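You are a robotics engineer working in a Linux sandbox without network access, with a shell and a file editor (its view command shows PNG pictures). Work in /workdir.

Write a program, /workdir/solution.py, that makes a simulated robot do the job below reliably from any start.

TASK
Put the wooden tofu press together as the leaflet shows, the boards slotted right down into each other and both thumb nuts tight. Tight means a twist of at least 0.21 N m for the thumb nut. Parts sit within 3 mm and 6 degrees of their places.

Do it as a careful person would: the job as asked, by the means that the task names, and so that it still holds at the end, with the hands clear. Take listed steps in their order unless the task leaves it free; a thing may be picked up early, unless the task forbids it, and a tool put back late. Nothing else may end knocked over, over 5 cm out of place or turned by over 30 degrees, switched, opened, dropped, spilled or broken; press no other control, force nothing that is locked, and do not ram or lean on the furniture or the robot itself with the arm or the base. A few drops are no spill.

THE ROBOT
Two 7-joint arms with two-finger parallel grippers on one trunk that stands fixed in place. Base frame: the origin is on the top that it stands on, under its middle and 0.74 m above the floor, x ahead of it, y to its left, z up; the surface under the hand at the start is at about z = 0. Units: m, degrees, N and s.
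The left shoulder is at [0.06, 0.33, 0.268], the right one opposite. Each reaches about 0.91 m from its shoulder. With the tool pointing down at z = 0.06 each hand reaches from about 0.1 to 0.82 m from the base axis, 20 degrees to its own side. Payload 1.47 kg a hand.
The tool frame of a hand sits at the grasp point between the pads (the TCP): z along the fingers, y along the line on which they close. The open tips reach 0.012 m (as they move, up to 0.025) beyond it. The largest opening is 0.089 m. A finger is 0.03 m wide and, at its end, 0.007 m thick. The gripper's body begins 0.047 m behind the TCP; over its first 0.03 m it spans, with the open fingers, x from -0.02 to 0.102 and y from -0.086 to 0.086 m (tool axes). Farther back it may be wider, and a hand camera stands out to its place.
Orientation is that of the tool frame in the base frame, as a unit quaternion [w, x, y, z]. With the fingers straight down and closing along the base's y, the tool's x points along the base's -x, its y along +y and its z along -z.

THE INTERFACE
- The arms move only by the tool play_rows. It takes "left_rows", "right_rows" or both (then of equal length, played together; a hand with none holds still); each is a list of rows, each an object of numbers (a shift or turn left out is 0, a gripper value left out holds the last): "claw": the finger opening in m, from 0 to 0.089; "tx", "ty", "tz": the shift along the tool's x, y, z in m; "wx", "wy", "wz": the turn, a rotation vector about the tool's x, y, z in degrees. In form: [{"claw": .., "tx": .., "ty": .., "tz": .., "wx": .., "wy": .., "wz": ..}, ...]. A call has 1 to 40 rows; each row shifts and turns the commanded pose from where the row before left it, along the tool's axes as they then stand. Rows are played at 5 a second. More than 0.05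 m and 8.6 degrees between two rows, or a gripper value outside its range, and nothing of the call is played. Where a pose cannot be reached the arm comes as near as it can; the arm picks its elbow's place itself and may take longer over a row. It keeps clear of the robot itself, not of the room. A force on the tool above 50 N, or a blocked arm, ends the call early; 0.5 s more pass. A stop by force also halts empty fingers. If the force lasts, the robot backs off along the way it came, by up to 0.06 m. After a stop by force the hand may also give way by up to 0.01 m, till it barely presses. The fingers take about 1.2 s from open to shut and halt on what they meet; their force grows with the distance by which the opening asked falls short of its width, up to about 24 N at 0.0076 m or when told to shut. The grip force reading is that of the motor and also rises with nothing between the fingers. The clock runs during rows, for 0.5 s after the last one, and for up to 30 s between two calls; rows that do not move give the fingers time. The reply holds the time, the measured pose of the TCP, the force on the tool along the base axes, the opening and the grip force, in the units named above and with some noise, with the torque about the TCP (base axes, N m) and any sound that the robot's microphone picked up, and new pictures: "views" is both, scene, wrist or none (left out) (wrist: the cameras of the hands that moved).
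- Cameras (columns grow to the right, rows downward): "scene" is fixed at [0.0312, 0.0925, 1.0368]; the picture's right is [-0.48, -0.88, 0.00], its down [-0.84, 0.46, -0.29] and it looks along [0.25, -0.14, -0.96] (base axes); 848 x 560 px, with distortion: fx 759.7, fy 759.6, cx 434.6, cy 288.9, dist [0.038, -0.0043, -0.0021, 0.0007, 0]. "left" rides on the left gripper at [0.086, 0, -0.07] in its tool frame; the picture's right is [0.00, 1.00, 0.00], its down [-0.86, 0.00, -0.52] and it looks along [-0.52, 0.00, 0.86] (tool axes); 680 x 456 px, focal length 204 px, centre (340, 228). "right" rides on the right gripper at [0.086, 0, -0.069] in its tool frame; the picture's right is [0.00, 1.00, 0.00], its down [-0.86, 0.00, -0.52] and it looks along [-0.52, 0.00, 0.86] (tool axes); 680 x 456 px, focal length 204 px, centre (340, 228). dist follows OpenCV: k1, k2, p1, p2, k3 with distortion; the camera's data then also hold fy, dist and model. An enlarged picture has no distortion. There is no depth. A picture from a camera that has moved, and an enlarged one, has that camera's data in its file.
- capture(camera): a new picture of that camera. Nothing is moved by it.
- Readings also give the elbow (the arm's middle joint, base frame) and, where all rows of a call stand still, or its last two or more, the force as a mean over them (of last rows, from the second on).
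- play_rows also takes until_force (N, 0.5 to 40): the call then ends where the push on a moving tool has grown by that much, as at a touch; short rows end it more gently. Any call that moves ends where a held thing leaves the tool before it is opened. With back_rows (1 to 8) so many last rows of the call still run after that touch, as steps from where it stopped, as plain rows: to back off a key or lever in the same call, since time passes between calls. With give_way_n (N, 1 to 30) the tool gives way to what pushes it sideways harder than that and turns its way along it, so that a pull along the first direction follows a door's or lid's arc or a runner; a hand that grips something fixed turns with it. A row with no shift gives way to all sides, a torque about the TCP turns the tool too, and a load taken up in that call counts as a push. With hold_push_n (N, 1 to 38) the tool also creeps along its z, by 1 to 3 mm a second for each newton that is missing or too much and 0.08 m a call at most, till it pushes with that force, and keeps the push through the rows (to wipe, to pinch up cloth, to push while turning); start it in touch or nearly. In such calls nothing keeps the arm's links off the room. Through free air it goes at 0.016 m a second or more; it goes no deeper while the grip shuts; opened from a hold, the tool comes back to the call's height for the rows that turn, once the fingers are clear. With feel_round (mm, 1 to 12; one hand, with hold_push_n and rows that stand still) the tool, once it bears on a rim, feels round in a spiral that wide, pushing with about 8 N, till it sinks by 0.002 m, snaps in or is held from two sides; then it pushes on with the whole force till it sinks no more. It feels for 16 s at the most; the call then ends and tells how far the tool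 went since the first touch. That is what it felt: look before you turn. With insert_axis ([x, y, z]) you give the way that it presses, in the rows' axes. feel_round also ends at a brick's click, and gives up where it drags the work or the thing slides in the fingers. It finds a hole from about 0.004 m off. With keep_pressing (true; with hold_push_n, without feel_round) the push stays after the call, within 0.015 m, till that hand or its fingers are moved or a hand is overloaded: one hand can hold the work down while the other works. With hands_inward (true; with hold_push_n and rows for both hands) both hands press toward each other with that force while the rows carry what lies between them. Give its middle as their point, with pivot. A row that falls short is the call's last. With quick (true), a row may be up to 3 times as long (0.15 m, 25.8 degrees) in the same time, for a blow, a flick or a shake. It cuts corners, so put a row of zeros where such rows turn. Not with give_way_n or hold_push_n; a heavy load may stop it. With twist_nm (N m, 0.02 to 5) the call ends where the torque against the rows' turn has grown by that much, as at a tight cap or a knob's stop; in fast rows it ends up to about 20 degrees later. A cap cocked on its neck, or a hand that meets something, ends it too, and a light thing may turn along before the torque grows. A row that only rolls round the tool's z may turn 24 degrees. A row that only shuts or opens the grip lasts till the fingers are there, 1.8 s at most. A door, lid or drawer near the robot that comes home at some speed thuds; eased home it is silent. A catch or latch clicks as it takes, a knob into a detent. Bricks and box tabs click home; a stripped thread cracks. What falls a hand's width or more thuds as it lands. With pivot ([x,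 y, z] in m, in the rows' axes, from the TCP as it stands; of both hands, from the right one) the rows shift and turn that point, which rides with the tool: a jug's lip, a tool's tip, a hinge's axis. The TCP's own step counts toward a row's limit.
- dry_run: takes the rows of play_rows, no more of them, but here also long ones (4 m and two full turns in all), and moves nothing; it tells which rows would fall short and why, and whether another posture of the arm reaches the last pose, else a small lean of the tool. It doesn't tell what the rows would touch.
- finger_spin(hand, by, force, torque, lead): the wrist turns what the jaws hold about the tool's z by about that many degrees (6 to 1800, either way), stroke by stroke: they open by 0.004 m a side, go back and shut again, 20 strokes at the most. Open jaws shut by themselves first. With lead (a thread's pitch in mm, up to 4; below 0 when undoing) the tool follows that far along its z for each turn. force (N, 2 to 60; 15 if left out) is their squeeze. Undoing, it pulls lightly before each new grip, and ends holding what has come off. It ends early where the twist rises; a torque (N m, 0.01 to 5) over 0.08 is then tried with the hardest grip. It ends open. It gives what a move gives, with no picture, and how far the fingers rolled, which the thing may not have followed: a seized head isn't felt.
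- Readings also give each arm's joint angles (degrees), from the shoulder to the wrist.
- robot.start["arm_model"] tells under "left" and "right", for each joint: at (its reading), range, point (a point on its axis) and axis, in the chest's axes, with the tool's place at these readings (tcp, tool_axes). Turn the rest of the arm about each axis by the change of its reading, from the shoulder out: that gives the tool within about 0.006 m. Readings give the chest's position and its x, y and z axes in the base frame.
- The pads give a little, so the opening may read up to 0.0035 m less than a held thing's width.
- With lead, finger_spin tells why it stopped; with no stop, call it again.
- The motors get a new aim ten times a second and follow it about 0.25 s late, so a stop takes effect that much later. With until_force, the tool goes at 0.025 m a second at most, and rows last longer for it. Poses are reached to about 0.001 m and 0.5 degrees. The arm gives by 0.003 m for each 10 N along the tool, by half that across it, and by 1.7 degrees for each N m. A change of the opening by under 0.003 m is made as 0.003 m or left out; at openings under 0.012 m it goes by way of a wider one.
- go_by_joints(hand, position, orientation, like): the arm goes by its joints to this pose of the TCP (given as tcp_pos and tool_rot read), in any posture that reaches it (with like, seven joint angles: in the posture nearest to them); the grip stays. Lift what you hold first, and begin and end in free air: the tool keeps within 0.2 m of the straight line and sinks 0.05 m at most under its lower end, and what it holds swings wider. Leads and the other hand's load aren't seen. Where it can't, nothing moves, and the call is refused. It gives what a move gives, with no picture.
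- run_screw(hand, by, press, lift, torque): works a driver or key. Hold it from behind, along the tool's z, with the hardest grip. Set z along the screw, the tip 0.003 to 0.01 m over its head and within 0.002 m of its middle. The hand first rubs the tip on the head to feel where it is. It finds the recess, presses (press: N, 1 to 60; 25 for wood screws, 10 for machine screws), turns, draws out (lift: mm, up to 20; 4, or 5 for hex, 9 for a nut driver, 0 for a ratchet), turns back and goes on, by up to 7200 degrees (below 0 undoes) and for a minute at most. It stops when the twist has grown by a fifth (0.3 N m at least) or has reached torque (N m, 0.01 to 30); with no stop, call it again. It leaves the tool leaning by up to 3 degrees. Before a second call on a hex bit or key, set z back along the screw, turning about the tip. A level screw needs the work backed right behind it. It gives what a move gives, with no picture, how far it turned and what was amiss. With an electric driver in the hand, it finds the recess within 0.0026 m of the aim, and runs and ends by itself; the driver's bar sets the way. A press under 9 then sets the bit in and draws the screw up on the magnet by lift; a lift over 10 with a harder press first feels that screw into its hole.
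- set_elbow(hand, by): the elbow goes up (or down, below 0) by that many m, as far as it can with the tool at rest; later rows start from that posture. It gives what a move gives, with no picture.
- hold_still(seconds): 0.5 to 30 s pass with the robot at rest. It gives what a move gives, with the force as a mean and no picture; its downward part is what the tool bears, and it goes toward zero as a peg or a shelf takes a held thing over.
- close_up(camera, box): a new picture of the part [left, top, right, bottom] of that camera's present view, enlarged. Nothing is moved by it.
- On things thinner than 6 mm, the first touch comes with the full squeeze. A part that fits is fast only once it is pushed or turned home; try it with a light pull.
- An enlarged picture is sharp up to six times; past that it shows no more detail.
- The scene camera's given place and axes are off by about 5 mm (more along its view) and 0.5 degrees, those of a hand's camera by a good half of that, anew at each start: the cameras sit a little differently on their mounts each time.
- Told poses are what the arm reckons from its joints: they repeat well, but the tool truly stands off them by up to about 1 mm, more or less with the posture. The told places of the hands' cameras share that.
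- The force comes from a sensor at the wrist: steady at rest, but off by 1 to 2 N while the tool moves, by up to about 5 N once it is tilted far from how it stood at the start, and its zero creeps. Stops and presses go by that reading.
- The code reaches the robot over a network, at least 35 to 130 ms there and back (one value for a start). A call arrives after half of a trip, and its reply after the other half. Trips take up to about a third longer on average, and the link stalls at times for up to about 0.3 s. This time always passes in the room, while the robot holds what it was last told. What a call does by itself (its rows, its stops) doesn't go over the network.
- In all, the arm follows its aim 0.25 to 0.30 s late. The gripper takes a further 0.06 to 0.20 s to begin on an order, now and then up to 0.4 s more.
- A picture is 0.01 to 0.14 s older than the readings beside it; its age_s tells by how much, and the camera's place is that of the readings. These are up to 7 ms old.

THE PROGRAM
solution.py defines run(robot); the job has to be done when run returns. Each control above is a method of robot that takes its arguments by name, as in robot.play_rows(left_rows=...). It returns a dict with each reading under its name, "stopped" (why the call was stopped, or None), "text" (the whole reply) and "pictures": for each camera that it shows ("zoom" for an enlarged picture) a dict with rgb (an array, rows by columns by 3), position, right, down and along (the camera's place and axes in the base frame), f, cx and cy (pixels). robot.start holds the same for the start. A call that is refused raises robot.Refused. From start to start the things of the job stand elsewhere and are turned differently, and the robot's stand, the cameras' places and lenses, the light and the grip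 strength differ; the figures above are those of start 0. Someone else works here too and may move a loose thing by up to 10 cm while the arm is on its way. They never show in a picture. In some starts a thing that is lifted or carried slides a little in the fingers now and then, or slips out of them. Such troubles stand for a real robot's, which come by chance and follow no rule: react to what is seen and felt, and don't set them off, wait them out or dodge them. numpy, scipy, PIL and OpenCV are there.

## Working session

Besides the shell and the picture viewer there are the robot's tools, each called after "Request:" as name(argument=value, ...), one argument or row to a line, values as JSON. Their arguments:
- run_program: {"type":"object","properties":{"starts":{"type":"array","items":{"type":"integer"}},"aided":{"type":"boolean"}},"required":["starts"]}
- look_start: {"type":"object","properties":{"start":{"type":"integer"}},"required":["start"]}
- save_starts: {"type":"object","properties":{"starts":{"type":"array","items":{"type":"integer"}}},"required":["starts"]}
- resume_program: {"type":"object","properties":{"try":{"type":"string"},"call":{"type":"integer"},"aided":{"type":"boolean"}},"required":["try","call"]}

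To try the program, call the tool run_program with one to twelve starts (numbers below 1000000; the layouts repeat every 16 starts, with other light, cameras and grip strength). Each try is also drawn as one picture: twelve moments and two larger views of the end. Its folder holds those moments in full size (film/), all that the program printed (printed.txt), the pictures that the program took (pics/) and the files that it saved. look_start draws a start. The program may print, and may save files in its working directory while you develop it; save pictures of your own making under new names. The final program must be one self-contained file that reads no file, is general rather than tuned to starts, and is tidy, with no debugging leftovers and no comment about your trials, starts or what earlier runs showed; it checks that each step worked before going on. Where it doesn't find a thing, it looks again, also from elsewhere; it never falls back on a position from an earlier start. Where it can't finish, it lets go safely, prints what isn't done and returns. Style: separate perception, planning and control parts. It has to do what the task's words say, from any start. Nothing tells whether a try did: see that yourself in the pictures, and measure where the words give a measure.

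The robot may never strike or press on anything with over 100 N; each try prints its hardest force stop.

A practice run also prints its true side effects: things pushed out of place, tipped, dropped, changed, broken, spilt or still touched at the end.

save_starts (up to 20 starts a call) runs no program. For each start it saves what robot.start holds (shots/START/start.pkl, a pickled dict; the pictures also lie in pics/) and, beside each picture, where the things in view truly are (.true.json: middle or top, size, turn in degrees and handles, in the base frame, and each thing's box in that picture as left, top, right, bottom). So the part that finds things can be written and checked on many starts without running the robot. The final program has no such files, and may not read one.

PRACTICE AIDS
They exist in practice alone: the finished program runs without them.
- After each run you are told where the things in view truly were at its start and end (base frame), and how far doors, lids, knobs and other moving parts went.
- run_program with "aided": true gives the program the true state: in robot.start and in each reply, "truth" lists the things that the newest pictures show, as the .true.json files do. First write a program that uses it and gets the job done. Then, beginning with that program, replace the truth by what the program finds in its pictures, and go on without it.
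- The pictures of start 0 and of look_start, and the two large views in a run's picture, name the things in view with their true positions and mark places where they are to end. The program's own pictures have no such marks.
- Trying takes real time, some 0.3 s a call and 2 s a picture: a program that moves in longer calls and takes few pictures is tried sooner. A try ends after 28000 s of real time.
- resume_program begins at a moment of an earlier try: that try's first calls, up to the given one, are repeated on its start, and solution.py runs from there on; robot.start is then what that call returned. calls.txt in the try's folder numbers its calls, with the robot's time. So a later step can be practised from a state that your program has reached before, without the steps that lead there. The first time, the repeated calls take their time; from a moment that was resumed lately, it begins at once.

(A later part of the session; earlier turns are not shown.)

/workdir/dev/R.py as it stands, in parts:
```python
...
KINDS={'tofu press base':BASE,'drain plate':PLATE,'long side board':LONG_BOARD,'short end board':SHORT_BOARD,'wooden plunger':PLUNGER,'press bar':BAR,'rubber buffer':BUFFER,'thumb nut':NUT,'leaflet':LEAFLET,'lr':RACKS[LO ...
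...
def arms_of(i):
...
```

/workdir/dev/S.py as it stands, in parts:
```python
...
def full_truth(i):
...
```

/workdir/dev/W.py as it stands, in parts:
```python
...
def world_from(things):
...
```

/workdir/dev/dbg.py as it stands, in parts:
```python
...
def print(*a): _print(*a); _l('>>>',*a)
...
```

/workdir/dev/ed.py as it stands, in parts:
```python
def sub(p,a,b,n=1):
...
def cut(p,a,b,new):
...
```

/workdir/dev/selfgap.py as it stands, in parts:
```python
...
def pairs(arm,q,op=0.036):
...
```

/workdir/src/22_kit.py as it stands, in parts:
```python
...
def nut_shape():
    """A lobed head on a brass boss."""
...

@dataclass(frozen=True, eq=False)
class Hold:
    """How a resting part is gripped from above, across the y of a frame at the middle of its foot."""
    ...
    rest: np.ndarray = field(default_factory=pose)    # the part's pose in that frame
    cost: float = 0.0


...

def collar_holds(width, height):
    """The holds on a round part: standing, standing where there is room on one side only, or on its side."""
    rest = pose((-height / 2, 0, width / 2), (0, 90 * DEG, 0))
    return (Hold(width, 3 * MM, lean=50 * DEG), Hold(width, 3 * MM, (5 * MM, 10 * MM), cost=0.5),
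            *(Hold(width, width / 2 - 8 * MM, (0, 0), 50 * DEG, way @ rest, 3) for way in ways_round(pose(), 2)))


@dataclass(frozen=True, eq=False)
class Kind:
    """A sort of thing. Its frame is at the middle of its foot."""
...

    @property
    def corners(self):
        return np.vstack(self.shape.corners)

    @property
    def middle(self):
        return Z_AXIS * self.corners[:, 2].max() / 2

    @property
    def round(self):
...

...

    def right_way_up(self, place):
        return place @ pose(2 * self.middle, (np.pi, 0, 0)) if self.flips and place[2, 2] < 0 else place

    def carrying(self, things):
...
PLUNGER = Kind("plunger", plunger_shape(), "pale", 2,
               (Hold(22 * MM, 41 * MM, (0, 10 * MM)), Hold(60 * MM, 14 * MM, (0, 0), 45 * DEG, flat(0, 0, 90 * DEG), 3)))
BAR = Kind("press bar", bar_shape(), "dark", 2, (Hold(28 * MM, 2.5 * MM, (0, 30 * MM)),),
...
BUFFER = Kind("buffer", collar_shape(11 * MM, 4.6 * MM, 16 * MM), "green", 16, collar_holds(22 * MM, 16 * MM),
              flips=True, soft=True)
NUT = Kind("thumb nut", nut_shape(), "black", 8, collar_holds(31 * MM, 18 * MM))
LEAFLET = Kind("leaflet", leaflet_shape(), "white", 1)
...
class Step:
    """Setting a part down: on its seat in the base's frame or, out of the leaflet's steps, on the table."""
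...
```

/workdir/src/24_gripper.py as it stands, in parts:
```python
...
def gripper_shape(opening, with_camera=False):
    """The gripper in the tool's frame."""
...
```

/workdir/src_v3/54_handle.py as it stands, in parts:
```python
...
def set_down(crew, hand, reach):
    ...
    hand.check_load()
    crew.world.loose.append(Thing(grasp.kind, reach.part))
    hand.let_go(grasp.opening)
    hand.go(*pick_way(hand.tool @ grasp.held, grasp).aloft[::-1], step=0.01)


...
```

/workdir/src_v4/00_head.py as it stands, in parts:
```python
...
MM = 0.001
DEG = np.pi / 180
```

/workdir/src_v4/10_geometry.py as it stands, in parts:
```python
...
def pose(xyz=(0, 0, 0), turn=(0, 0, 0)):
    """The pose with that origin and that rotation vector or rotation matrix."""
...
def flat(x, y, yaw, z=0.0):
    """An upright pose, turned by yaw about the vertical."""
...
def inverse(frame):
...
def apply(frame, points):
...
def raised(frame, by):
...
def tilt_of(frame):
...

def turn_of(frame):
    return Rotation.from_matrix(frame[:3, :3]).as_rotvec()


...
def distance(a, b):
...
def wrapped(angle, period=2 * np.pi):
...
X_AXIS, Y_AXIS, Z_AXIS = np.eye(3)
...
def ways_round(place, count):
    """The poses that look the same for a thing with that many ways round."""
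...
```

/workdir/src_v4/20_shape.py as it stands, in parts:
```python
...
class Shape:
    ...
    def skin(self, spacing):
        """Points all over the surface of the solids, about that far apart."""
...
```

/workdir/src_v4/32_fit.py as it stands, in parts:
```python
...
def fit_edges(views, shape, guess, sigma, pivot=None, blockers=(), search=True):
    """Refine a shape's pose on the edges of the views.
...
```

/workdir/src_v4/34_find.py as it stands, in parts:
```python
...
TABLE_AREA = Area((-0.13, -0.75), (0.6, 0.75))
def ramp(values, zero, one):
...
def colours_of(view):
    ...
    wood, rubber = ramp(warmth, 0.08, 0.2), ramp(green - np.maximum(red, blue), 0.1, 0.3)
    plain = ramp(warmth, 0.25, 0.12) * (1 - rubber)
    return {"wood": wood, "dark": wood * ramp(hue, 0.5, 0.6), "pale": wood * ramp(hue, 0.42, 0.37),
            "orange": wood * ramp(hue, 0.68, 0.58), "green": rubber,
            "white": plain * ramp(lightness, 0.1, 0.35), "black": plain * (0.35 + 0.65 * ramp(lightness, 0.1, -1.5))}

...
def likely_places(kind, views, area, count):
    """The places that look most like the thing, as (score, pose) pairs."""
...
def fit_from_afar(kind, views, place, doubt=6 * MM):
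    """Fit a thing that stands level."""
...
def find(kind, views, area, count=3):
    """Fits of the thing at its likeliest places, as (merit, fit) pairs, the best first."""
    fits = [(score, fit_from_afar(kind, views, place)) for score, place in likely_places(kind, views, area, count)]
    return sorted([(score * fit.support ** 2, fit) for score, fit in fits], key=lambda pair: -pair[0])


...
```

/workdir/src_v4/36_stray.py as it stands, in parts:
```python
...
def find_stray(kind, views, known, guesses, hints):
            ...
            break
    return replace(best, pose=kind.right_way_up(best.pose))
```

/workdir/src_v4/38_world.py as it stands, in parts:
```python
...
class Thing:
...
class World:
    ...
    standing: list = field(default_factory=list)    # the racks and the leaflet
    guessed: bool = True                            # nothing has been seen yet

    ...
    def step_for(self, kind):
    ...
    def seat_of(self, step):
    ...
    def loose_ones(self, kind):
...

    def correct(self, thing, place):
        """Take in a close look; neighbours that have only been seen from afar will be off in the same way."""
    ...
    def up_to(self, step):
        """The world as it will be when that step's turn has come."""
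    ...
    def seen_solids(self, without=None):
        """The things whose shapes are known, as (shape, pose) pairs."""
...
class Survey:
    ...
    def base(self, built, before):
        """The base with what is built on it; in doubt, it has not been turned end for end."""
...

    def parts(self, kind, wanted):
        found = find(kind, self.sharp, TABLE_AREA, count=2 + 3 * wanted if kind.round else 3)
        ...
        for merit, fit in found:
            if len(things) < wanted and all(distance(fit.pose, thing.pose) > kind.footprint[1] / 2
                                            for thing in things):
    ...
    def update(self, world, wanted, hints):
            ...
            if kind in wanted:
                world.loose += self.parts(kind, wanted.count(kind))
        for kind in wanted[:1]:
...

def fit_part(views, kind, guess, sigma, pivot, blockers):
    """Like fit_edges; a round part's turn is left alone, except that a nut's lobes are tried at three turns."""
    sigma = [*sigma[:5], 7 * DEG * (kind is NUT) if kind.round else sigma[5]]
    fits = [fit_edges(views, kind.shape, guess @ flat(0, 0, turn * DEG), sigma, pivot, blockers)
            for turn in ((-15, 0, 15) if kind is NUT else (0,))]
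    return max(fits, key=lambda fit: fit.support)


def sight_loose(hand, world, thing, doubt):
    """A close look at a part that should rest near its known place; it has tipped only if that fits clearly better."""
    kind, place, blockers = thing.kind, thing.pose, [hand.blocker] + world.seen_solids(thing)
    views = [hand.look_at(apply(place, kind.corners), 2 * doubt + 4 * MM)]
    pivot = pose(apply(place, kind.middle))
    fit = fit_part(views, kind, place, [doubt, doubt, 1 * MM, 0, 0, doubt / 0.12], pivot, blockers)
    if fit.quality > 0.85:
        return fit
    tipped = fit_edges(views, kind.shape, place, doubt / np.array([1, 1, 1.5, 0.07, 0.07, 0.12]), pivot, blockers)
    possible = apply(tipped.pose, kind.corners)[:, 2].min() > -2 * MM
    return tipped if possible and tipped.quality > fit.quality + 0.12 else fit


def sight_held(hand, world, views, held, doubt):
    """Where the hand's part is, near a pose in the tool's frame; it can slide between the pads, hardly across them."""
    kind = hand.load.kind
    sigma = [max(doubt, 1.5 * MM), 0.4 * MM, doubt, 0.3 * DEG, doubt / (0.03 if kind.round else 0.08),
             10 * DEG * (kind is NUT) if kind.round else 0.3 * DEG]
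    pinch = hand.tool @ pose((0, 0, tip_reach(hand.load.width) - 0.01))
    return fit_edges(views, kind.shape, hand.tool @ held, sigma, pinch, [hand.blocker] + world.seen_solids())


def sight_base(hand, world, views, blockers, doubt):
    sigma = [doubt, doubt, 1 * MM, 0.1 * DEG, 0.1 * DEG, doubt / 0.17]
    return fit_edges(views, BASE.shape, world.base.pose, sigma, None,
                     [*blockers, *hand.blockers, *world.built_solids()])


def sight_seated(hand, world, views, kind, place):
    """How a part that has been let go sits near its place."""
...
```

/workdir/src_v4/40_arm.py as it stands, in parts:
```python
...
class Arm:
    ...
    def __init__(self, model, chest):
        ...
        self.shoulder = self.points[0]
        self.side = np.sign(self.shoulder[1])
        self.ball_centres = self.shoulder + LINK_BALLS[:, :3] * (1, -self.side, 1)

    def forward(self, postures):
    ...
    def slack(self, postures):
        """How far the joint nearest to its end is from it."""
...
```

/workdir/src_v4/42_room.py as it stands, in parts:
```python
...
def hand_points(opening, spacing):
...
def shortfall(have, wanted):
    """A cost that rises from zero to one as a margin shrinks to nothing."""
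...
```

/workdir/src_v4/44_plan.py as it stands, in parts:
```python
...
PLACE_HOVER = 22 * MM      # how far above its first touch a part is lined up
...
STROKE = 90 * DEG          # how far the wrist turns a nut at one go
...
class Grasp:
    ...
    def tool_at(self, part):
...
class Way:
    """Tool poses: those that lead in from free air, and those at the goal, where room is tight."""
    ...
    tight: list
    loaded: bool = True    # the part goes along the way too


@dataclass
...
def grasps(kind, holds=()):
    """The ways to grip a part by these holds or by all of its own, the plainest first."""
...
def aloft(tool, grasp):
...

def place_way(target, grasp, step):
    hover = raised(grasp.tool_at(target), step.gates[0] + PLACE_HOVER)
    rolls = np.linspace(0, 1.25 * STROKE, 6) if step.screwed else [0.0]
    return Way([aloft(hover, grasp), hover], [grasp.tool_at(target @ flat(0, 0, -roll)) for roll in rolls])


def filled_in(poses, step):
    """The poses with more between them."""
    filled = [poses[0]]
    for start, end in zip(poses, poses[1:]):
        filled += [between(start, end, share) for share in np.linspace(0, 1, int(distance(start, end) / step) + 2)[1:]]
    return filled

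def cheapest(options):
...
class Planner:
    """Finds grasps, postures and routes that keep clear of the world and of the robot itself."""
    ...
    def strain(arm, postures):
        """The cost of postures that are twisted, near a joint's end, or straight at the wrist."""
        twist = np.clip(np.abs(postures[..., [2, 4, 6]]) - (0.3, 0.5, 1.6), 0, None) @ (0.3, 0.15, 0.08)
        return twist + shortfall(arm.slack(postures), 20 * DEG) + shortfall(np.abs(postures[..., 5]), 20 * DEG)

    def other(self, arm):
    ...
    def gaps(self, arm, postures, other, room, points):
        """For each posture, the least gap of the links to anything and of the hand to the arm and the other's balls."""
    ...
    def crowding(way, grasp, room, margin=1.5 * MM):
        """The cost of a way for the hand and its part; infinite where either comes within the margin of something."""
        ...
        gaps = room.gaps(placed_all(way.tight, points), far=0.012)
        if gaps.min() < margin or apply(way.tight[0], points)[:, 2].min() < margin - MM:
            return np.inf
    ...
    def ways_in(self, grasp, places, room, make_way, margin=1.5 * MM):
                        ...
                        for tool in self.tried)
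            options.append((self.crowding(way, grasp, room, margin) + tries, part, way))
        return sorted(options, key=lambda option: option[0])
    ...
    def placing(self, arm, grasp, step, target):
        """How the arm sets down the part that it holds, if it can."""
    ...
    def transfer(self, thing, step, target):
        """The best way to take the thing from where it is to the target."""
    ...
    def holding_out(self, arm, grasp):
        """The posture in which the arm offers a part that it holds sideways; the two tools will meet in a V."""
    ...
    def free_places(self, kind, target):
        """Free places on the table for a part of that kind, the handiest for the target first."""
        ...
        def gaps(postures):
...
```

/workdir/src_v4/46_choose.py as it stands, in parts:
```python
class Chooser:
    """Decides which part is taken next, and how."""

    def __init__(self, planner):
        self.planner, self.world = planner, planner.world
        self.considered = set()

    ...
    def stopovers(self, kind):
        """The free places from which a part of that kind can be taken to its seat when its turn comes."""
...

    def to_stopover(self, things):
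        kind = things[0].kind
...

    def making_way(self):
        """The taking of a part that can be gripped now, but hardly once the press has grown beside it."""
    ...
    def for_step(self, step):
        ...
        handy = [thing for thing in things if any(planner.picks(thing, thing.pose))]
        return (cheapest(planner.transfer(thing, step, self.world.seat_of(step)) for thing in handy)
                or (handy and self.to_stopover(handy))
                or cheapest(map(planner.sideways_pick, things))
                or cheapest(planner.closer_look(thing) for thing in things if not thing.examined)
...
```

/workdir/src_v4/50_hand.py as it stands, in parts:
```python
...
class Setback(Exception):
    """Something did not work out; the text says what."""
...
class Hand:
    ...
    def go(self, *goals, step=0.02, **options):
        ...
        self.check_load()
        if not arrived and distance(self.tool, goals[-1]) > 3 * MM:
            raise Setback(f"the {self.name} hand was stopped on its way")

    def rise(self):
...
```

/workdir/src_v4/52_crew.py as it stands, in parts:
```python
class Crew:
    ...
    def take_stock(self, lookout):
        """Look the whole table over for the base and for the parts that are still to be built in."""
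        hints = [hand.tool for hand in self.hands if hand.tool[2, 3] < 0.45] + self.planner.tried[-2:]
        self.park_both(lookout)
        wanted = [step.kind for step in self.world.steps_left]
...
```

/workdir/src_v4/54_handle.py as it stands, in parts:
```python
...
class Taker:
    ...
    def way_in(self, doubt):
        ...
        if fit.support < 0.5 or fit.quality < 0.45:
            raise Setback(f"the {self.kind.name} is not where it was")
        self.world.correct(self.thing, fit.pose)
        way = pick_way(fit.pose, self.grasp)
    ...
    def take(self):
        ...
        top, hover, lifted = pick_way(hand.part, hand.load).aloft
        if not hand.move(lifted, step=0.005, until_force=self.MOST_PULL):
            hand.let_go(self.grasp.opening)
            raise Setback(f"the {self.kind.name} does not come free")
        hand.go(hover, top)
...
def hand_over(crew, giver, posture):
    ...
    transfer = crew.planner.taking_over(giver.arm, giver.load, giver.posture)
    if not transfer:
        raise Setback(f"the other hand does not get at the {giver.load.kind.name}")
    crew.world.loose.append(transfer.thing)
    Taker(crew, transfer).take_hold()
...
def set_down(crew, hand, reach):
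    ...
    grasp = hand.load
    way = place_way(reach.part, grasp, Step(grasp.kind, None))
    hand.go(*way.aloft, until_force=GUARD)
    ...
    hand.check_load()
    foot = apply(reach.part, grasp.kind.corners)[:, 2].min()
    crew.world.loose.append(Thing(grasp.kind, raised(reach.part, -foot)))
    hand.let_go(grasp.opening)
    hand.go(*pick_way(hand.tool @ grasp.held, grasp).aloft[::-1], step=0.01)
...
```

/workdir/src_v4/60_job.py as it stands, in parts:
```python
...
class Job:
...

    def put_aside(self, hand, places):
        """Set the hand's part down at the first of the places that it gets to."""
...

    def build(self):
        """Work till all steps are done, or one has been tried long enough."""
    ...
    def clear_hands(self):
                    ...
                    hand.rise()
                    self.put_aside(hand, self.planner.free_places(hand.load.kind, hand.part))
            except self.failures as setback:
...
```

```bash
cd /workdir; python3 - <<'EOF'
exec(open('/workdir/dev/ed.py').read())
# ---- holds
cut('22_kit.py','def collar_holds','@dataclass(frozen=True, eq=False)\nclass Kind','''def collar_holds(width, height):
    """The holds on a round part: standing, standing where there is room on one side only, or on its side."""
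    rest = pose((-height / 2, 0, width / 2), (0, 90 * DEG, 0))
    return (Hold(width, 3 * MM, lean=50 * DEG), Hold(width, 3 * MM, (5 * MM, 10 * MM), cost=0.5),
            *(Hold(width, max(width / 2 - 10 * MM, 2.5 * MM), (0, 0), 50 * DEG, way @ rest, 3)
              for way in ways_round(pose(), 2)))


''')
sub('22_kit.py','''NUT = Kind("thumb nut", nut_shape(), "black", 8, collar_holds(31 * MM, 18 * MM))''','''ON_ITS_HEAD = Hold(31 * MM, 2 * MM, (0, 0), 50 * DEG, pose((0, 0, 18 * MM), (np.pi, 0, 0)), 2)
NUT = Kind("thumb nut", nut_shape(), "black", 8, (*collar_holds(31 * MM, 18 * MM), ON_ITS_HEAD))''')
sub('22_kit.py','''    def right_way_up(self, place):
        return place @ pose(2 * self.middle, (np.pi, 0, 0)) if self.flips and place[2, 2] < 0 else place
''','''    def rests(self, place, count):
        """The poses in which the part may lie on the table at that place, turned in that many ways."""
        return [way @ hold.rest for hold in self.holds + self.side_holds for way in ways_round(place, count)]

    def plainest(self, place):
        """Of the poses that look alike, one that is right way up and, for a round part on its side, has a level y."""
        if self.round and abs(place[2, 2]) < 0.8:
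            return place @ flat(0, 0, wrapped(np.arctan2(place[2, 1], place[2, 0]), np.pi))
        return place @ pose(2 * self.middle, (np.pi, 0, 0)) if self.flips and place[2, 2] < 0 else place
''')
sub('36_stray.py','kind.right_way_up(','kind.plainest(')
sub('22_kit.py','Hold(22 * MM, 41 * MM, (0, 10 * MM)), Hold(60 * MM, 14 * MM, (0, 0), 45 * DEG, flat(0, 0, 90 * DEG), 3)))',
 'Hold(22 * MM, 41 * MM, (0, 10 * MM)), Hold(22 * MM, 20 * MM, (0, 0), 55 * DEG, cost=3),\n                Hold(60 * MM, 14 * MM, (0, 0), 55 * DEG, flat(0, 0, 90 * DEG), 3)))')
# ---- colours, odds
sub('34_find.py','''    plain = ramp(warmth, 0.25, 0.12) * (1 - rubber)
''','''    plain = ramp(warmth, 0.25, 0.12) * (1 - rubber)
    black = ndimage.grey_closing(plain * (0.35 + 0.65 * ramp(lightness, 0.1, -1.5)), 5)    # over a nut's brass ring
''')
sub('34_find.py','''"white": plain * ramp(lightness, 0.1, 0.35), "black": plain * (0.35 + 0.65 * ramp(lightness, 0.1, -1.5))}''','''"white": plain * ramp(lightness, 0.1, 0.35), "black": black}''')
sub('34_find.py','''    """Fits of the thing at its likeliest places, as (merit, fit) pairs, the best first."""
    fits = [(score, fit_from_afar(kind, views, place)) for score, place in likely_places(kind, views, area, count)]
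    return sorted([(score * fit.support ** 2, fit) for score, fit in fits], key=lambda pair: -pair[0])
''','''    """Fits of the thing at its likeliest places, as (merit, fit) pairs."""
    fits = [(score, fit_from_afar(kind, views, place)) for score, place in likely_places(kind, views, area, count)]
    return [(score * fit.support ** 2, fit) for score, fit in fits]
''')
sub('38_world.py','''    guessed: bool = True ''','''    misses: list = field(default_factory=list)      # places at which a part has been sought in vain
    guessed: bool = True ''')
sub('38_world.py','''    def correct(self, thing, place):''','''    def odds(self, place):
        """How likely it is that what looks like a part at that place is one."""
        misses = sum(distance(place, miss) < 12 * MM for miss in self.misses)
        return 0.5 ** misses / (1 + (distance(place, self.base.pose) / 0.65) ** 4)

    def correct(self, thing, place):''')
cut('38_world.py','    def parts(self, kind, wanted):','            if len(things) < wanted','''    def parts(self, world, kind, wanted):
        found = [(merit * world.odds(fit.pose), fit)
                 for merit, fit in find(kind, self.sharp, TABLE_AREA, count=10 if kind.round else 3)]
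        things = []
        for merit, fit in sorted(found, key=lambda pair: -pair[0]):
''')
sub('38_world.py','self.parts(kind, wanted.count(kind))','self.parts(world, kind, wanted.count(kind))')
cut('38_world.py','def fit_part(','def sight_held','''def fit_part(views, kind, guess, sigma, pivot, blockers):
    """Like fit_edges; a round part's turn is left alone, except that a nut's lobes are tried at three turns."""
    if kind.round and abs(guess[2, 2]) > 0.8:
        sigma = [*sigma[:5], 7 * DEG * (kind is NUT)]
    fits = [fit_edges(views, kind.shape, guess @ flat(0, 0, turn * DEG), sigma, pivot, blockers)
            for turn in ((-15, 0, 15) if kind is NUT else (0,))]
    return max(fits, key=lambda fit: fit.support)


def fit_resting(views, kind, place, doubt, blockers):
    """Fit a part that may have slid, turned or rolled on what it rests on."""
    x, y, z = apply(place, kind.middle)
    turns = [7 * DEG, DEG, 10 * DEG] if kind.round and abs(place[2, 2]) < 0.8 else [0, 0, doubt / 0.12]
    pivot = flat(x, y, np.arctan2(place[1, 2], place[0, 2]), z)
    return fit_part(views, kind, place, [doubt, doubt, MM, *turns], pivot, blockers)


def sight_loose(hand, world, thing, doubt):
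    """A close look at a part that should rest near its known place; it lies otherwise if that fits clearly better."""
    kind, place, blockers = thing.kind, thing.pose, [hand.blocker] + world.seen_solids(thing)
    views = [hand.look_at(apply(place, kind.corners), 2 * doubt + 4 * MM + 8 * MM * (kind.round and not thing.examined))]
    fit = fit_resting(views, kind, place, doubt, blockers)
    if fit.quality < 0.8 and kind.round and not thing.examined:    # from afar, any end of it looks like any other
        spot = flat(*apply(place, kind.middle)[:2], 0, max(0.0, apply(place, kind.corners)[:, 2].min()))
        rests = [rest for index, rest in enumerate(kind.rests(spot, 7)) if abs(rest[2, 2]) < 0.8 or index % 7 == 0]
        other = max((fit_resting(views, kind, rest, doubt, blockers) for rest in rests), key=lambda fit: fit.quality)
        fit = other if other.quality > fit.quality + 0.08 else fit
    if fit.quality < 0.85:
        place = fit.pose if kind.round else place
        sigma = doubt / np.array([1, 1, 1.5, 0.07, 0.07, 0.12])
        tipped = fit_edges(views, kind.shape, place, sigma, pose(apply(place, kind.middle)), blockers)
        if apply(tipped.pose, kind.corners)[:, 2].min() > -2 * MM and tipped.quality > fit.quality + 0.12:
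            fit = tipped
    return replace(fit, pose=kind.plainest(fit.pose))


''')
# ---- planning
sub('40_arm.py','''        self.side = np.sign(self.shoulder[1])
''','''        self.side = np.sign(self.shoulder[1])
        self.stalls = []    # postures from which the robot would not go on
''')
sub('44_plan.py','''        """The cost of postures that are twisted, near a joint's end, or straight at the wrist."""
        twist = np.clip(np.abs(postures[..., [2, 4, 6]]) - (0.3, 0.5, 1.6), 0, None) @ (0.3, 0.15, 0.08)
        return twist + shortfall(arm.slack(postures), 20 * DEG) + shortfall(np.abs(postures[..., 5]), 20 * DEG)
''','''        """The cost of postures that are twisted, near a joint's end, straight at the wrist, or near a stall."""
        twist = np.clip(np.abs(postures[..., [2, 4, 6]]) - (0.3, 0.5, 1.6), 0, None) @ (0.3, 0.15, 0.08)
        ends = shortfall(arm.slack(postures), 20 * DEG) + shortfall(np.abs(postures[..., 5]), 20 * DEG)
        return twist + ends + 10 * sum(shortfall(np.abs(postures - stall).max(-1), 45 * DEG) for stall in arm.stalls)
''')
sub('50_hand.py','''> 3 * MM:
            raise Setback(f"the {self.name} hand was stopped on its way")''','''> 3 * MM:
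            self.arm.stalls += [] if self.stopped else [self.posture]
            raise Setback(f"the {self.name} hand was stopped on its way")''')
sub('44_plan.py','''    loaded: bool = True    # the part goes along the way too
''','''    loaded: bool = True    # the part goes along the way too
    fall: float = 0.0      # how far the part falls when it is let go
''')
cut('44_plan.py','def place_way(','def filled_in','''def place_way(target, grasp, step):
    fall = 0.0
    if step.seat is None:    # on the table, the finger tips may come down before the part does
        fall = np.clip(MM - apply(grasp.tool_at(target), hand_points(grasp.opening, 5 * MM))[:, 2].min(), 0, 12 * MM)
    target = raised(target, fall)
    hover = raised(grasp.tool_at(target), step.gates[0] + PLACE_HOVER)
    rolls = np.linspace(0, 1.25 * STROKE, 6) if step.screwed else [0.0]
    tight = [grasp.tool_at(target @ flat(0, 0, -roll)) for roll in rolls]
    return Way([aloft(hover, grasp), hover], tight, fall=fall)


''')
sub('44_plan.py','self.crowding(way, grasp, room, margin) + tries, part, way','self.crowding(way, grasp, room, margin) + tries + way.fall / 0.01, part, way')
cut('46_choose.py','    def to_stopover(','    def making_way','''    def halfway_places(self, kind):
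        """The free places at which a round part that is upside down can lie on its side, to be set upright next."""
        places = self.planner.free_places(kind, self.world.seat_of(self.world.step_for(kind))) if kind.round else ()
        return (rest for place in places for rest in kind.rests(place, 3)
                if abs(rest[2, 2]) < 0.1 and self.planner.transfer(Thing(kind, rest), Step(kind, None), place))

    def to_stopover(self, things):
        kind = things[0].kind
        upended = all(thing.pose[2, 2] < -0.7 for thing in things)
        transfers = (cheapest(self.planner.transfer(thing, Step(kind, None), place) for thing in things)
                     for place in (self.halfway_places if upended else self.stopovers)(kind))
        return next(filter(None, transfers), None)

''')
cut('46_choose.py','''        return (cheapest(planner.transfer(thing, step''','''                or cheapest(map(planner.sideways_pick''','''        straight = cheapest(planner.transfer(thing, step, self.world.seat_of(step)) for thing in handy)
        awkward = straight.pick.cost - self.DETOUR if straight else np.inf
        stopover = handy and awkward > 0 and self.to_stopover(handy)
        return ((stopover if stopover and stopover.pick.cost < awkward else straight)
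''')
sub('46_choose.py','''    """Decides which part is taken next, and how."""

''','''    """Decides which part is taken next, and how."""

    DETOUR = 2.0    # what it costs to set a part down and take it again

''')
# ---- control
sub('52_crew.py','''self.planner.tried[-2:]
        self.park_both(lookout)''','''self.planner.tried[-6:]
        self.park_both()
        self.park_both(lookout)''')
sub('54_handle.py','''< 0.45:
            raise Setback(f"the {self.kind.name} is not where it was")''','''< 0.45:
            self.world.misses.append(self.thing.pose)
            raise Setback(f"the {self.kind.name} is not where it was")''')
sub('54_handle.py','''        if not hand.move(lifted, step=0.005, until_force=self.MOST_PULL):
''','''        if not hand.move(lifted, step=0.005, until_force=self.MOST_PULL):
            hand.check_load()
''')
sub('54_handle.py','''    foot = apply(reach.part, grasp.kind.corners)[:, 2].min()
    crew.world.loose.append(Thing(grasp.kind, raised(reach.part, -foot)))
''','''    crew.world.loose.append(Thing(grasp.kind, reach.part))
''')
sub('60_job.py','''        if not transfer:
            raise''','''        if not transfer:
            self.world.misses += [thing.pose for thing in self.world.loose_ones(step.kind)]
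            raise''')
cut('60_job.py','    def put_aside(','    def build(','''    def put_aside(self, hand, *choices):
        """Set the hand's part down at the first of the choices of places that it gets to, or else anyhow."""
        kind = hand.load.kind
        anyhow = (rest for place in self.planner.free_places(kind, hand.part) for rest in kind.rests(place, 3))
        for target in itertools.chain(*choices, anyhow):
            reach = self.planner.placing(hand.arm, hand.load, Step(kind, None), target)
            if reach:
                return set_down(self.crew, hand, reach)
        raise Setback(f"there is no place to set the {kind.name} down")

    def deliver(self, hand, step):
        """With a part in the hand: build it in, hand it over, or set it down for another grasp."""
        crew, load = self.crew, hand.load
        crew.park(crew.other(hand))
        if load.sideways:
            posture = self.planner.holding_out(hand.arm, load)
            return self.put_aside(hand) if posture is None else hand_over(crew, hand, posture)
        reach = load.kind is step.kind and self.planner.placing(hand.arm, load, step, self.world.seat_of(step))
        if reach:
            return Fitter(crew, hand, step, reach).build_in()
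        return self.put_aside(hand, self.chooser.stopovers(load.kind), self.chooser.halfway_places(load.kind))

''')
sub('60_job.py','self.put_aside(hand, self.planner.free_places(hand.load.kind, hand.part))','self.put_aside(hand)')
EOF
cat dev/plan_test.py; cat dev/stray_plan.py | head -50; cat dev/W.py
```

```text
exec(open('dev/S.py').read())
for i in map(int,sys.argv[1:]):
    s=pickle.load(open(f'shots/{i}/start.pkl','rb')); w=world_from(full_truth(i)); chest=pose(s['chest position']); T0=time.time()
    if i!=11:
        wide,til=scan(i); w2=World(w.walls,Shape()); Survey(wide,til).update(w2,[st.kind for st in STEPS],[]); w=w2
    arms=[Arm(s['arm_model'][h],chest) for h in('left','right')]; P=Planner(arms,w); out=[]; C=Chooser(P)
    for _ in range(20):
        if not w.steps_left: break
        st=w.steps_left[0]; t0=time.time(); o=''; tg=w.seat_of(st)
        tr=C.making_way() or C.for_step(st)
        if not tr:
            out.append('%s NONE %.0fs'%(st.kind.name[:5],time.time()-t0)); w.loose.remove(w.loose_ones(st.kind)[0]); w.built.append(Thing(st.kind,st.seat)); continue
        if tr.shift is not None:
            out.append('SLIDE %s %s c%.1f'%(st.kind.name[:5],tr.shift.round(3),tr.cost)); tr.thing.pose=shifted(tr.thing.pose,tr.shift); continue
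        w.loose.remove(tr.thing); g=tr.grasp; k=g.kind
        pts=np.r_[hand_points(g.width,.018),apply(g.held,k.shape.skin(.012))]
        r1=P.route(tr.arm,PARKED,tr.pick.posture,PARKED,hand_points(g.opening,.018)); pl=k is st.kind and P.placing(tr.arm,g,st,tg)
        if not pl:
            pl=next(filter(None,(P.placing(tr.arm,g,Step(k,None),p) for p in C.stopovers(k))),None); o='ASIDE %s->%s '%(tr.thing.pose[:2,3].round(2),pl and pl.part[:2,3].round(2))
        r2=P.route(tr.arm,tr.pick.posture,pl.posture,PARKED,pts)
        if o or not r1 or not r2 or tr.cost>3 or time.time()-t0>15: out.append(o+'%s %s c%.1f/%.1f r%s%s %.0fs'%(k.name[:5],'L' if tr.arm.side>0 else 'R',tr.cost,g.cost,len(r1) if r1 else 'X',len(r2) if r2 else 'X',time.time()-t0))
        if o: w.loose.append(Thing(k,pl.part))
        else: w.built.append(Thing(st.kind,st.seat))
    print(i,' | '.join(out),'total %.0fs'%(time.time()-T0),flush=True)
exec(open('/workdir/dev/R.py').read())
def world_of(i):
    d=pickle.load(open(f'/tmp/world{i}.pkl','rb')); w=World.unseen([.3,-.3]); w.base=Thing(BASE,d['base']); w.clutter=Shape()
    for c in d['clutter']: w.clutter.block(c.min(0),c.max(0))
    for a in('loose','standing','built'): setattr(w,a,[Thing(KINDS[n],p) for n,p in d[a]])
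    ys=[t.pose[1,3] for t in w.loose+w.standing]; w.walls=walls_shape(max(.55,max(ys)+.2),min(-.48,min(ys)-.2))
    k=KINDS[d['kind']]; w=w.up_to(w.step_for(k)) if not w.built else w
    return w,k,Planner(arms_of(int(d['run'][-2:])),w)
def show(p): return p and '%s c%.1f g%s'%('L' if p.arm.side>0 else 'R',p.cost,np.r_[inverse(p.grasp.held)[:3,3]/MM].round())
if __name__=='__main__':
  for i in map(int,sys.argv[1:]):
    w,k,P=world_of(i)
    for t in [t for t in w.loose if t.kind is k and tilt_of(t.pose)>.02]:
        t0=time.time(); a=next(P.picks(t,t.pose),None); t1=time.time(); b=P.sideways_pick(t); t2=time.time()
        if not a and not b: print('slide',show(P.slide(t)),'%.0fs'%(time.time()-t2))
        q=b and P.holding_out(b.arm,b.grasp); h=b and P.taking_over(b.arm,b.grasp,q)
        print(i,k.name,'tilt %.0f'%(tilt_of(t.pose)/DEG),'upright',show(a),'%.0fs'%(t1-t0),'side',show(b),'%.0fs'%(t2-t1),h and (show(h),np.degrees(q).round(),np.degrees(h.pick.posture).round(),P.route(h.arm,PARKED,h.pick.posture,q,hand_points(.022,.018)) is not None),flush=True)
# dev: a World from the truth
def world_from(things):
    w=World(None,Shape()); seen=set()
    kinds={'drain plate':PLATE,'long side board':LONG_BOARD,'short end board':SHORT_BOARD,'wooden plunger':PLUNGER,'press bar':BAR,'rubber buffer':BUFFER,'thumb nut':NUT}
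    for t in things:
        key=(t['name'],tuple(t['centre']))
        if key in seen: continue
        seen.add(key); T=flat(t['centre'][0],t['centre'][1],t['yaw']*DEG,t['foot_top_z'][0])
        if t['name']=='tofu press base': w.base=Thing(BASE,T)
        elif t['name'] in kinds: w.loose.append(Thing(kinds[t['name']],T))
        elif t['name']=='leaflet': w.standing.append(Thing(LEAFLET,T))
        elif 'board rack' not in t['name']:
            s=np.array(t['size']); w.clutter.block(-s/2*(1,1,0),s*(.5,.5,1),T)
    for k,r in RACKS.items():
        b=[t.pose for t in w.loose if t.kind is k]
        if b: w.standing.append(Thing(r,pose(np.mean([p[:3,3] for p in b],0)*(1,1,0),b[0][:3,:3])))
    ys=[t.pose[1,3] for t in w.loose+w.standing]; w.walls=walls_shape(max(.55,max(ys)+.2),min(-.48,min(ys)-.2))
    return w
```

```bash
cd /workdir; python3 - <<'EOF'
exec(open('/workdir/dev/ed.py').read())
cut('22_kit.py','    def rests(self, place, count):','    def plainest','''    @property
    def rests(self):
        """The ways in which the part may lie on the table, as its poses in the frame of a place."""
        by_upside = {tuple(np.rint(hold.rest[2, :3])): hold.rest for hold in self.holds + self.side_holds}
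        return [way @ rest for rest in by_upside.values()
                for way in ways_round(pose(), (12 if self.round else 2) if on_its_side(rest) else 1)]

''')
sub('22_kit.py','if self.round and abs(place[2, 2]) < 0.8:','if self.round and on_its_side(place):')
sub('10_geometry.py','def turn_of(','''def on_its_side(frame):
    return abs(frame[2, 2]) < 0.8


def turn_of(''')
sub('38_world.py','if kind.round and abs(guess[2, 2]) > 0.8:','if kind.round and not on_its_side(guess):')
sub('38_world.py','if kind.round and abs(place[2, 2]) < 0.8 else','if kind.round and on_its_side(place) else')
cut('38_world.py','''    views = [hand.look_at(apply(place, kind.corners), 2 * doubt + 4 * MM + 8''','''    if fit.quality < 0.85:''','''    unsure = kind.round and not thing.examined    # from afar, it looks much the same however it lies
    views = [hand.look_at(apply(place, kind.corners), 2 * doubt + (12 * MM if unsure else 4 * MM))]
    fit = fit_resting(views, kind, place, doubt, blockers)
    if unsure and fit.quality < 0.8:
        foot = apply(place, kind.corners)[:, 2].min()
        spot = flat(*apply(place, kind.middle)[:2], 0, foot if foot > 5 * MM else 0.0)
        fits = [fit_resting(views, kind, spot @ rest, doubt, blockers) for rest in kind.rests]
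        fit = max(fit, *fits, key=lambda option: option.quality + 0.08 * (option is fit))
''')
sub('46_choose.py','''        return (rest for place in places for rest in kind.rests(place, 3)
                if abs(rest[2, 2]) < 0.1 and self.planner.transfer(Thing(kind, rest), Step(kind, None), place))''','''        return (place @ rest for place in places for rest in filter(on_its_side, kind.rests)
                if self.planner.transfer(Thing(kind, place @ rest), Step(kind, None), place))''')
sub('60_job.py','''(rest for place in self.planner.free_places(kind, hand.part) for rest in kind.rests(place, 3))''','''(place @ rest for place in self.planner.free_places(kind, hand.part) for rest in kind.rests)''')
EOF
cat > dev/t4.py <<'EOF'
exec(open('/workdir/dev/R.py').read())
print([round(max(np.linalg.norm(np.subtract(t['centre'],b['centre'])[:2]) for t in T if t['name'] in KINDS and t['name']!='leaflet'),2) for T in map(full_truth,[i for i in range(16) if i!=11]) for b in T if b['name']=='tofu press base'])
def show(p): return p and '%s c%.1f/%.1f g%s'%('L' if p.arm.side>0 else 'R',p.cost,p.pick.cost,np.r_[inverse(p.grasp.held)[:3,3]/MM,np.arccos(-p.grasp.held[2,2])/DEG].round())
for kind,rest in ((NUT,NUT.rests[-1]),(NUT,NUT.rests[3]),(NUT,NUT.rests[9]),(BUFFER,BUFFER.rests[2]),(BUFFER,BUFFER.rests[7]),(PLUNGER,pose((0,0,.030),(110.5*DEG,0,0))),(PLUNGER,pose((0,0,.049),(0,111.7*DEG,0)))):
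    w=world_from(full_truth(3)); w=w.up_to(w.step_for(kind)); t=w.loose_ones(kind)[0]; w.loose=[o for o in w.loose if o.kind is not kind]+[t]
    P=Planner(arms_of(3),w); C=Chooser(P); t.pose=next(P.free_places(kind,w.base.pose))@rest; st=w.step_for(kind); print(kind.name,t.pose[:3,3],apply(t.pose,kind.corners)[:,2].min())
    for _ in range(4):
        t0=time.time(); tr=C.for_step(st); print('  tilt %.0f'%(tilt_of(t.pose)/DEG),show(tr),'%.0fs'%(time.time()-t0),end=' ')
        if not tr: break
        w.loose.remove(t)
        if P.placing(tr.arm,tr.grasp,st,w.seat_of(st)): print('placed'); break
        pl=next(filter(None,(P.placing(tr.arm,tr.grasp,Step(kind,None),p) for p in itertools.chain(C.stopovers(kind),C.halfway_places(kind)))),None)
        print('->',pl and (pl.part[:3,3],round(pl.cost,1),'fall %.1f'%(place_way(pl.part,tr.grasp,Step(kind,None)).fall/MM)),'%.0fs'%(time.time()-t0))
        if not pl: break
        t.pose=pl.part; w.loose.append(t)
    print()
EOF
export OMP_NUM_THREADS=1; (python3 dev/plan_test.py 10 9 14 > /tmp/p1.txt 2>&1 &  python3 dev/t4.py; wait); cat /tmp/p1.txt
```

```text
[np.float64(0.37), np.float64(0.37), np.float64(0.38), np.float64(0.35), np.float64(0.38), np.float64(0.36), np.float64(0.34), np.float64(0.4), np.float64(0.47), np.float64(0.35), np.float64(0.37), np.float64(0.41), np.float64(0.32), np.float64(0.36), np.float64(0.4)]
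thumb nut [ 0.15  -0.025  0.018] 0.0009999999999999974
  tilt 180 L c5.4/1.7 g[-10.   0. -12. 140.] 6s -> (array([0.378, 0.234, 0.015]), np.float64(0.9), 'fall 2.3') 18s
  tilt 90 L c2.6/0.6 g[-14.   0.  30.  50.] 2s -> (array([0.375, 0.225, 0.   ]), np.float64(0.5), 'fall 4.6') 4s
  tilt 0 L c0.0/0.0 g[ 0.  0. 28.  0.] 2s placed

thumb nut [ 0.144 -0.018  0.015] 0.0010497496387155362
  tilt 90 R c2.1/1.1 g[-14.   0.  30.  50.] 13s -> (array([0.375, 0.225, 0.   ]), np.float64(0.8), 'fall 4.6') 15s
  tilt 0 L c0.0/0.0 g[ 0.  0. 28.  0.] 2s placed

thumb nut [ 0.156 -0.032  0.015] 0.0010497496387155362
  tilt 90 R c3.0/0.0 g[-15.   0.   9.  90.] 12s -> (array([0.384, 0.222, 0.015]), np.float64(0.2), 'fall 0.0') 22s
  tilt 90 L c6.1/2.4 g[14.  0. 33. 50.] 3s -> (array([0.375, 0.225, 0.   ]), np.float64(0.1), 'fall 0.0') 5s
  tilt 0 L c0.0/0.0 g[ 0.  0. 28.  0.] 2s placed

buffer [0.383 0.227 0.011] 0.0003748159108202479
  tilt 90 L c6.8/1.6 g[-20.   0.  18.  50.] 3s -> (array([0.375, 0.225, 0.   ]), np.float64(1.2), 'fall 10.2') 5s
  tilt 0 L c0.0/0.0 g[ 0.  0. 28.  0.] 2s placed

buffer [0.367 0.228 0.011] 0.0003748159108202479
  tilt 90 L c1.1/0.1 g[-14.   0.  31.  50.] 14s -> (array([0.375, 0.225, 0.   ]), np.float64(0.4), 'fall 4.4') 16s
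  tilt 0 L c0.0/0.0 g[ 0.  0. 28.  0.] 2s placed

plunger [ 0.15 -0.05  0.03] -0.0003352562897739053
  tilt 110 None 0s 
plunger [ 0.15  -0.05   0.049] -2.3491662084727805e-05
  tilt 112 None 0s 
Still running in the background as job /tmp/bash_jobs.1000/b6bb7fc6a775 (pid 9044).
```

```bash
cd /workdir; cat > dev/t5.py <<'EOF'
exec(open('/workdir/dev/R.py').read())
kind=PLUNGER
for rest in (pose((0,0,.030),(110.5*DEG,0,0)),pose((0,0,.049),(0,111.7*DEG,0))):
    for g in grasps(kind):
        for p in ways_round(rest,2):
            t=g.tool_at(p); pts=hand_points(g.opening,5*MM); z=apply(t,pts)[:,2]
            if t[2,2]<-.5: print(g.width,'%.1f'%g.cost,'lean %.0f'%(np.arccos(-t[2,2])/DEG),'low %.1f'%(z.min()/MM),(pts[z.argmin()]/MM).round(),(t[:3,3]/MM).round())
EOF
python3 dev/t5.py; cat /tmp/p1.txt
```

```text
0.06 4.1 lean 55 low 6.1 [-15. -37.  17.] [ -0. -40.  28.]
0.06 4.1 lean 55 low -16.1 [ 98. -13. -64.] [  0. -40.  28.]
0.06 6.1 lean 55 low 5.2 [-15. -37.  17.] [ -0. -43.  27.]
0.06 6.1 lean 55 low -17.0 [ 98. -13. -64.] [  0. -43.  27.]
0.022 4.1 lean 57 low 20.6 [-15. -24.  24.] [49.  0. 47.]
0.022 4.1 lean 57 low -0.2 [ 98. -13. -64.] [49.  0. 47.]
0.022 6.1 lean 57 low 19.7 [-15. -24.  24.] [51.  0. 46.]
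0.022 6.1 lean 57 low -1.1 [ 98. -13. -64.] [51.  0. 46.]
10 ASIDE [0.17 0.31]->[ 0.38 -0.23] drain L c2.2/1.1 r22 140s | short L c3.5/0.0 r11 1s | ASIDE [0.18 0.44]->[0.35 0.18] buffe L c0.8/0.8 r11 19s | buffe R c0.4/0.0 r11 15s total 210s
9 drain R c1.3/0.6 r11 105s | short R c3.6/0.0 r11 1s | ASIDE [ 0.11 -0.44]->[ 0.4 -0.3] thumb R c1.0/0.8 r11 49s | thumb R c0.3/0.0 r11 28s | ASIDE [ 0.11 -0.25]->[ 0.22 -0.05] thumb L c2.7/1.2 r11 46s total 269s
14 drain R c1.0/0.6 r11 15s | short R c3.3/0.0 r11 1s | thumb L c0.3/0.0 r11 19s | ASIDE [ 0.09 -0.25]->[0.35 0.18] thumb L c2.4/1.2 r12 44s total 106s
```

```bash
cd /workdir; python3 - <<'EOF'
exec(open('/workdir/dev/ed.py').read())
cut('44_plan.py','def place_way(','def filled_in','''def table_way(target, grasp):
    """A hand that would lean far lets its part go tilted, and from just above the table if its tips are lower."""
    tool = grasp.tool_at(target)
    lean = np.arctan2(tool[2, 0], -tool[2, 2])
    tilt = np.clip(abs(lean) - 35 * DEG, 0, 22 * DEG) * (target[2, 2] > 0.9)
    tool = tool @ pose(grasp.held[:3, 3], np.sign(lean) * tilt * Y_AXIS) @ pose(-grasp.held[:3, 3])
    tool = raised(tool, -apply(tool @ grasp.held, grasp.kind.corners)[:, 2].min())
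    fall = np.clip(MM - apply(tool, gripper_shape(round(grasp.opening, 3)).skin(5 * MM))[:, 2].min(), 0, 12 * MM)
    hover = raised(tool, fall + PLACE_HOVER)
    return Way([aloft(hover, grasp), hover], [raised(tool, fall)], cost=fall / 0.01 + tilt / (30 * DEG))


def place_way(target, grasp, step):
    if step.seat is None:
        return table_way(target, grasp)
    hover = raised(grasp.tool_at(target), step.gates[0] + PLACE_HOVER)
    rolls = np.linspace(0, 1.25 * STROKE, 6) if step.screwed else [0.0]
    return Way([aloft(hover, grasp), hover], [grasp.tool_at(target @ flat(0, 0, -roll)) for roll in rolls])


''')
sub('44_plan.py','''    fall: float = 0.0      # how far the part falls when it is let go
''','''    cost: float = 0.0
''')
sub('44_plan.py','+ tries + way.fall / 0.01,','+ tries + way.cost,')
sub('44_plan.py','''        if gaps.min() < margin or apply(way.tight[0], points)[:, 2].min() < margin - MM:''','''        if gaps.min() < margin or (apply(way.tight[0], points)[:, 2] - 8 * MM * ~near_tips).min() < margin - MM:''')
sub('22_kit.py','''Hold(22 * MM, 41 * MM, (0, 10 * MM)), Hold(22 * MM, 20 * MM, (0, 0), 55 * DEG, cost=3),
                Hold(60 * MM, 14 * MM, (0, 0), 55 * DEG, flat(0, 0, 90 * DEG), 3)))''','''Hold(22 * MM, 41 * MM, (0, 10 * MM)), Hold(22 * MM, 20 * MM, (0, 0), 80 * DEG, cost=3),
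                Hold(60 * MM, 20 * MM, (0, 0), 80 * DEG, flat(0, 0, 90 * DEG), 3)))''')
sub('54_handle.py','way = place_way(reach.part, grasp, Step(grasp.kind, None))','way = table_way(reach.part, grasp)')
sub('../dev/t4.py',"'fall %.1f'%(place_way(pl.part,tr.grasp,Step(kind,None)).fall/MM)","'way %.1f lean %.0f'%((wy:=table_way(pl.part,tr.grasp)).cost,np.arccos(-wy.tight[0][2,2])/DEG)")
EOF
export OMP_NUM_THREADS=1; python3 dev/t4.py | tail -n +2
```

```text
thumb nut [ 0.15  -0.025  0.018] 0.0009999999999999974
  tilt 180 R c2.0/0.0 g[  0.   0.  -9. 180.] 31s -> None 72s

thumb nut [ 0.144 -0.018  0.015] 0.0010497496387155362
  tilt 90 R c2.1/1.1 g[-14.   0.  30.  50.] 13s -> None 51s

thumb nut [ 0.156 -0.032  0.015] 0.0010497496387155362
  tilt 90 R c3.0/0.0 g[-15.   0.   9.  90.] 12s -> None 50s

buffer [0.383 0.227 0.011] 0.0003748159108202479
  tilt 90 R c1.3/0.3 g[14.  0. 31. 50.] 13s -> None 60s

buffer [0.367 0.228 0.011] 0.0003748159108202479
  tilt 90 L c1.1/0.1 g[-14.   0.  31.  50.] 12s -> None 57s

plunger [ 0.15 -0.05  0.03] -0.0003352562897739053
  tilt 110 R c5.1/0.5 g[-0. 19. 38. 80.] 0s -> None 8s

plunger [ 0.15  -0.05   0.049] -2.3491662084727805e-05
  tilt 112 R c4.3/0.0 g[19.  0. 44. 65.] 19s -> None 27s
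```

```bash
cd /workdir; sed -i 's/np.sign(lean) \* tilt \* Y_AXIS/-np.sign(lean) * tilt * Y_AXIS/' src/44_plan.py; export OMP_NUM_THREADS=1; python3 dev/t4.py | tail -n +2
```

```text
thumb nut [ 0.15  -0.025  0.018] 0.0009999999999999974
  tilt 180 L c5.0/1.7 g[-10.   0. -12. 140.] 6s -> (array([0.382, 0.231, 0.015]), np.float64(0.5), 'way 0.3 lean 50') 17s
  tilt 90 L c6.8/0.5 g[-19.   0.  14.  60.] 2s -> (array([0.375, 0.225, 0.   ]), np.float64(1.2), 'way 1.2 lean 38') 4s
  tilt 0 L c0.0/0.0 g[ 0.  0. 28.  0.] 2s placed

thumb nut [ 0.144 -0.018  0.015] 0.0010497496387155362
  tilt 90 L c4.8/0.0 g[-17.   0.  11.  80.] 2s -> (array([0.375, 0.225, 0.   ]), np.float64(1.5), 'way 1.4 lean 58') 4s
  tilt 0 L c0.0/0.0 g[ 0.  0. 28.  0.] 2s placed

thumb nut [ 0.156 -0.032  0.015] 0.0010497496387155362
  tilt 90 L c6.2/1.5 g[-17.   0.  11.  80.] 2s -> (array([0.375, 0.225, 0.   ]), np.float64(1.5), 'way 1.4 lean 58') 4s
  tilt 0 L c0.0/0.0 g[ 0.  0. 28.  0.] 2s placed

buffer [0.383 0.227 0.011] 0.0003748159108202479
  tilt 90 L c5.2/0.2 g[-19.   0.  10.  80.] 4s -> (array([0.375, 0.225, 0.   ]), np.float64(1.5), 'way 1.4 lean 58') 6s
  tilt 0 L c0.0/0.0 g[ 0.  0. 28.  0.] 2s placed

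buffer [0.367 0.228 0.011] 0.0003748159108202479
  tilt 90 L c5.0/0.0 g[-19.   0.  10.  80.] 3s -> (array([0.375, 0.225, 0.   ]), np.float64(1.5), 'way 1.4 lean 58') 5s
  tilt 0 L c0.0/0.0 g[ 0.  0. 28.  0.] 2s placed

plunger [ 0.15 -0.05  0.03] -0.0003352562897739053
  tilt 110 R c5.1/0.5 g[-0. 19. 38. 80.] 1s -> None 8s

plunger [ 0.15  -0.05   0.049] -2.3491662084727805e-05
  tilt 112 R c7.4/1.3 g[22.  0. 41. 75.] 2s -> (array([0.375, 0.3  , 0.   ]), np.float64(1.6), 'way 0.7 lean 53') 3s
  tilt 0 L c0.0/0.0 g[ 0.  0. 66.  0.] 0s placed
```

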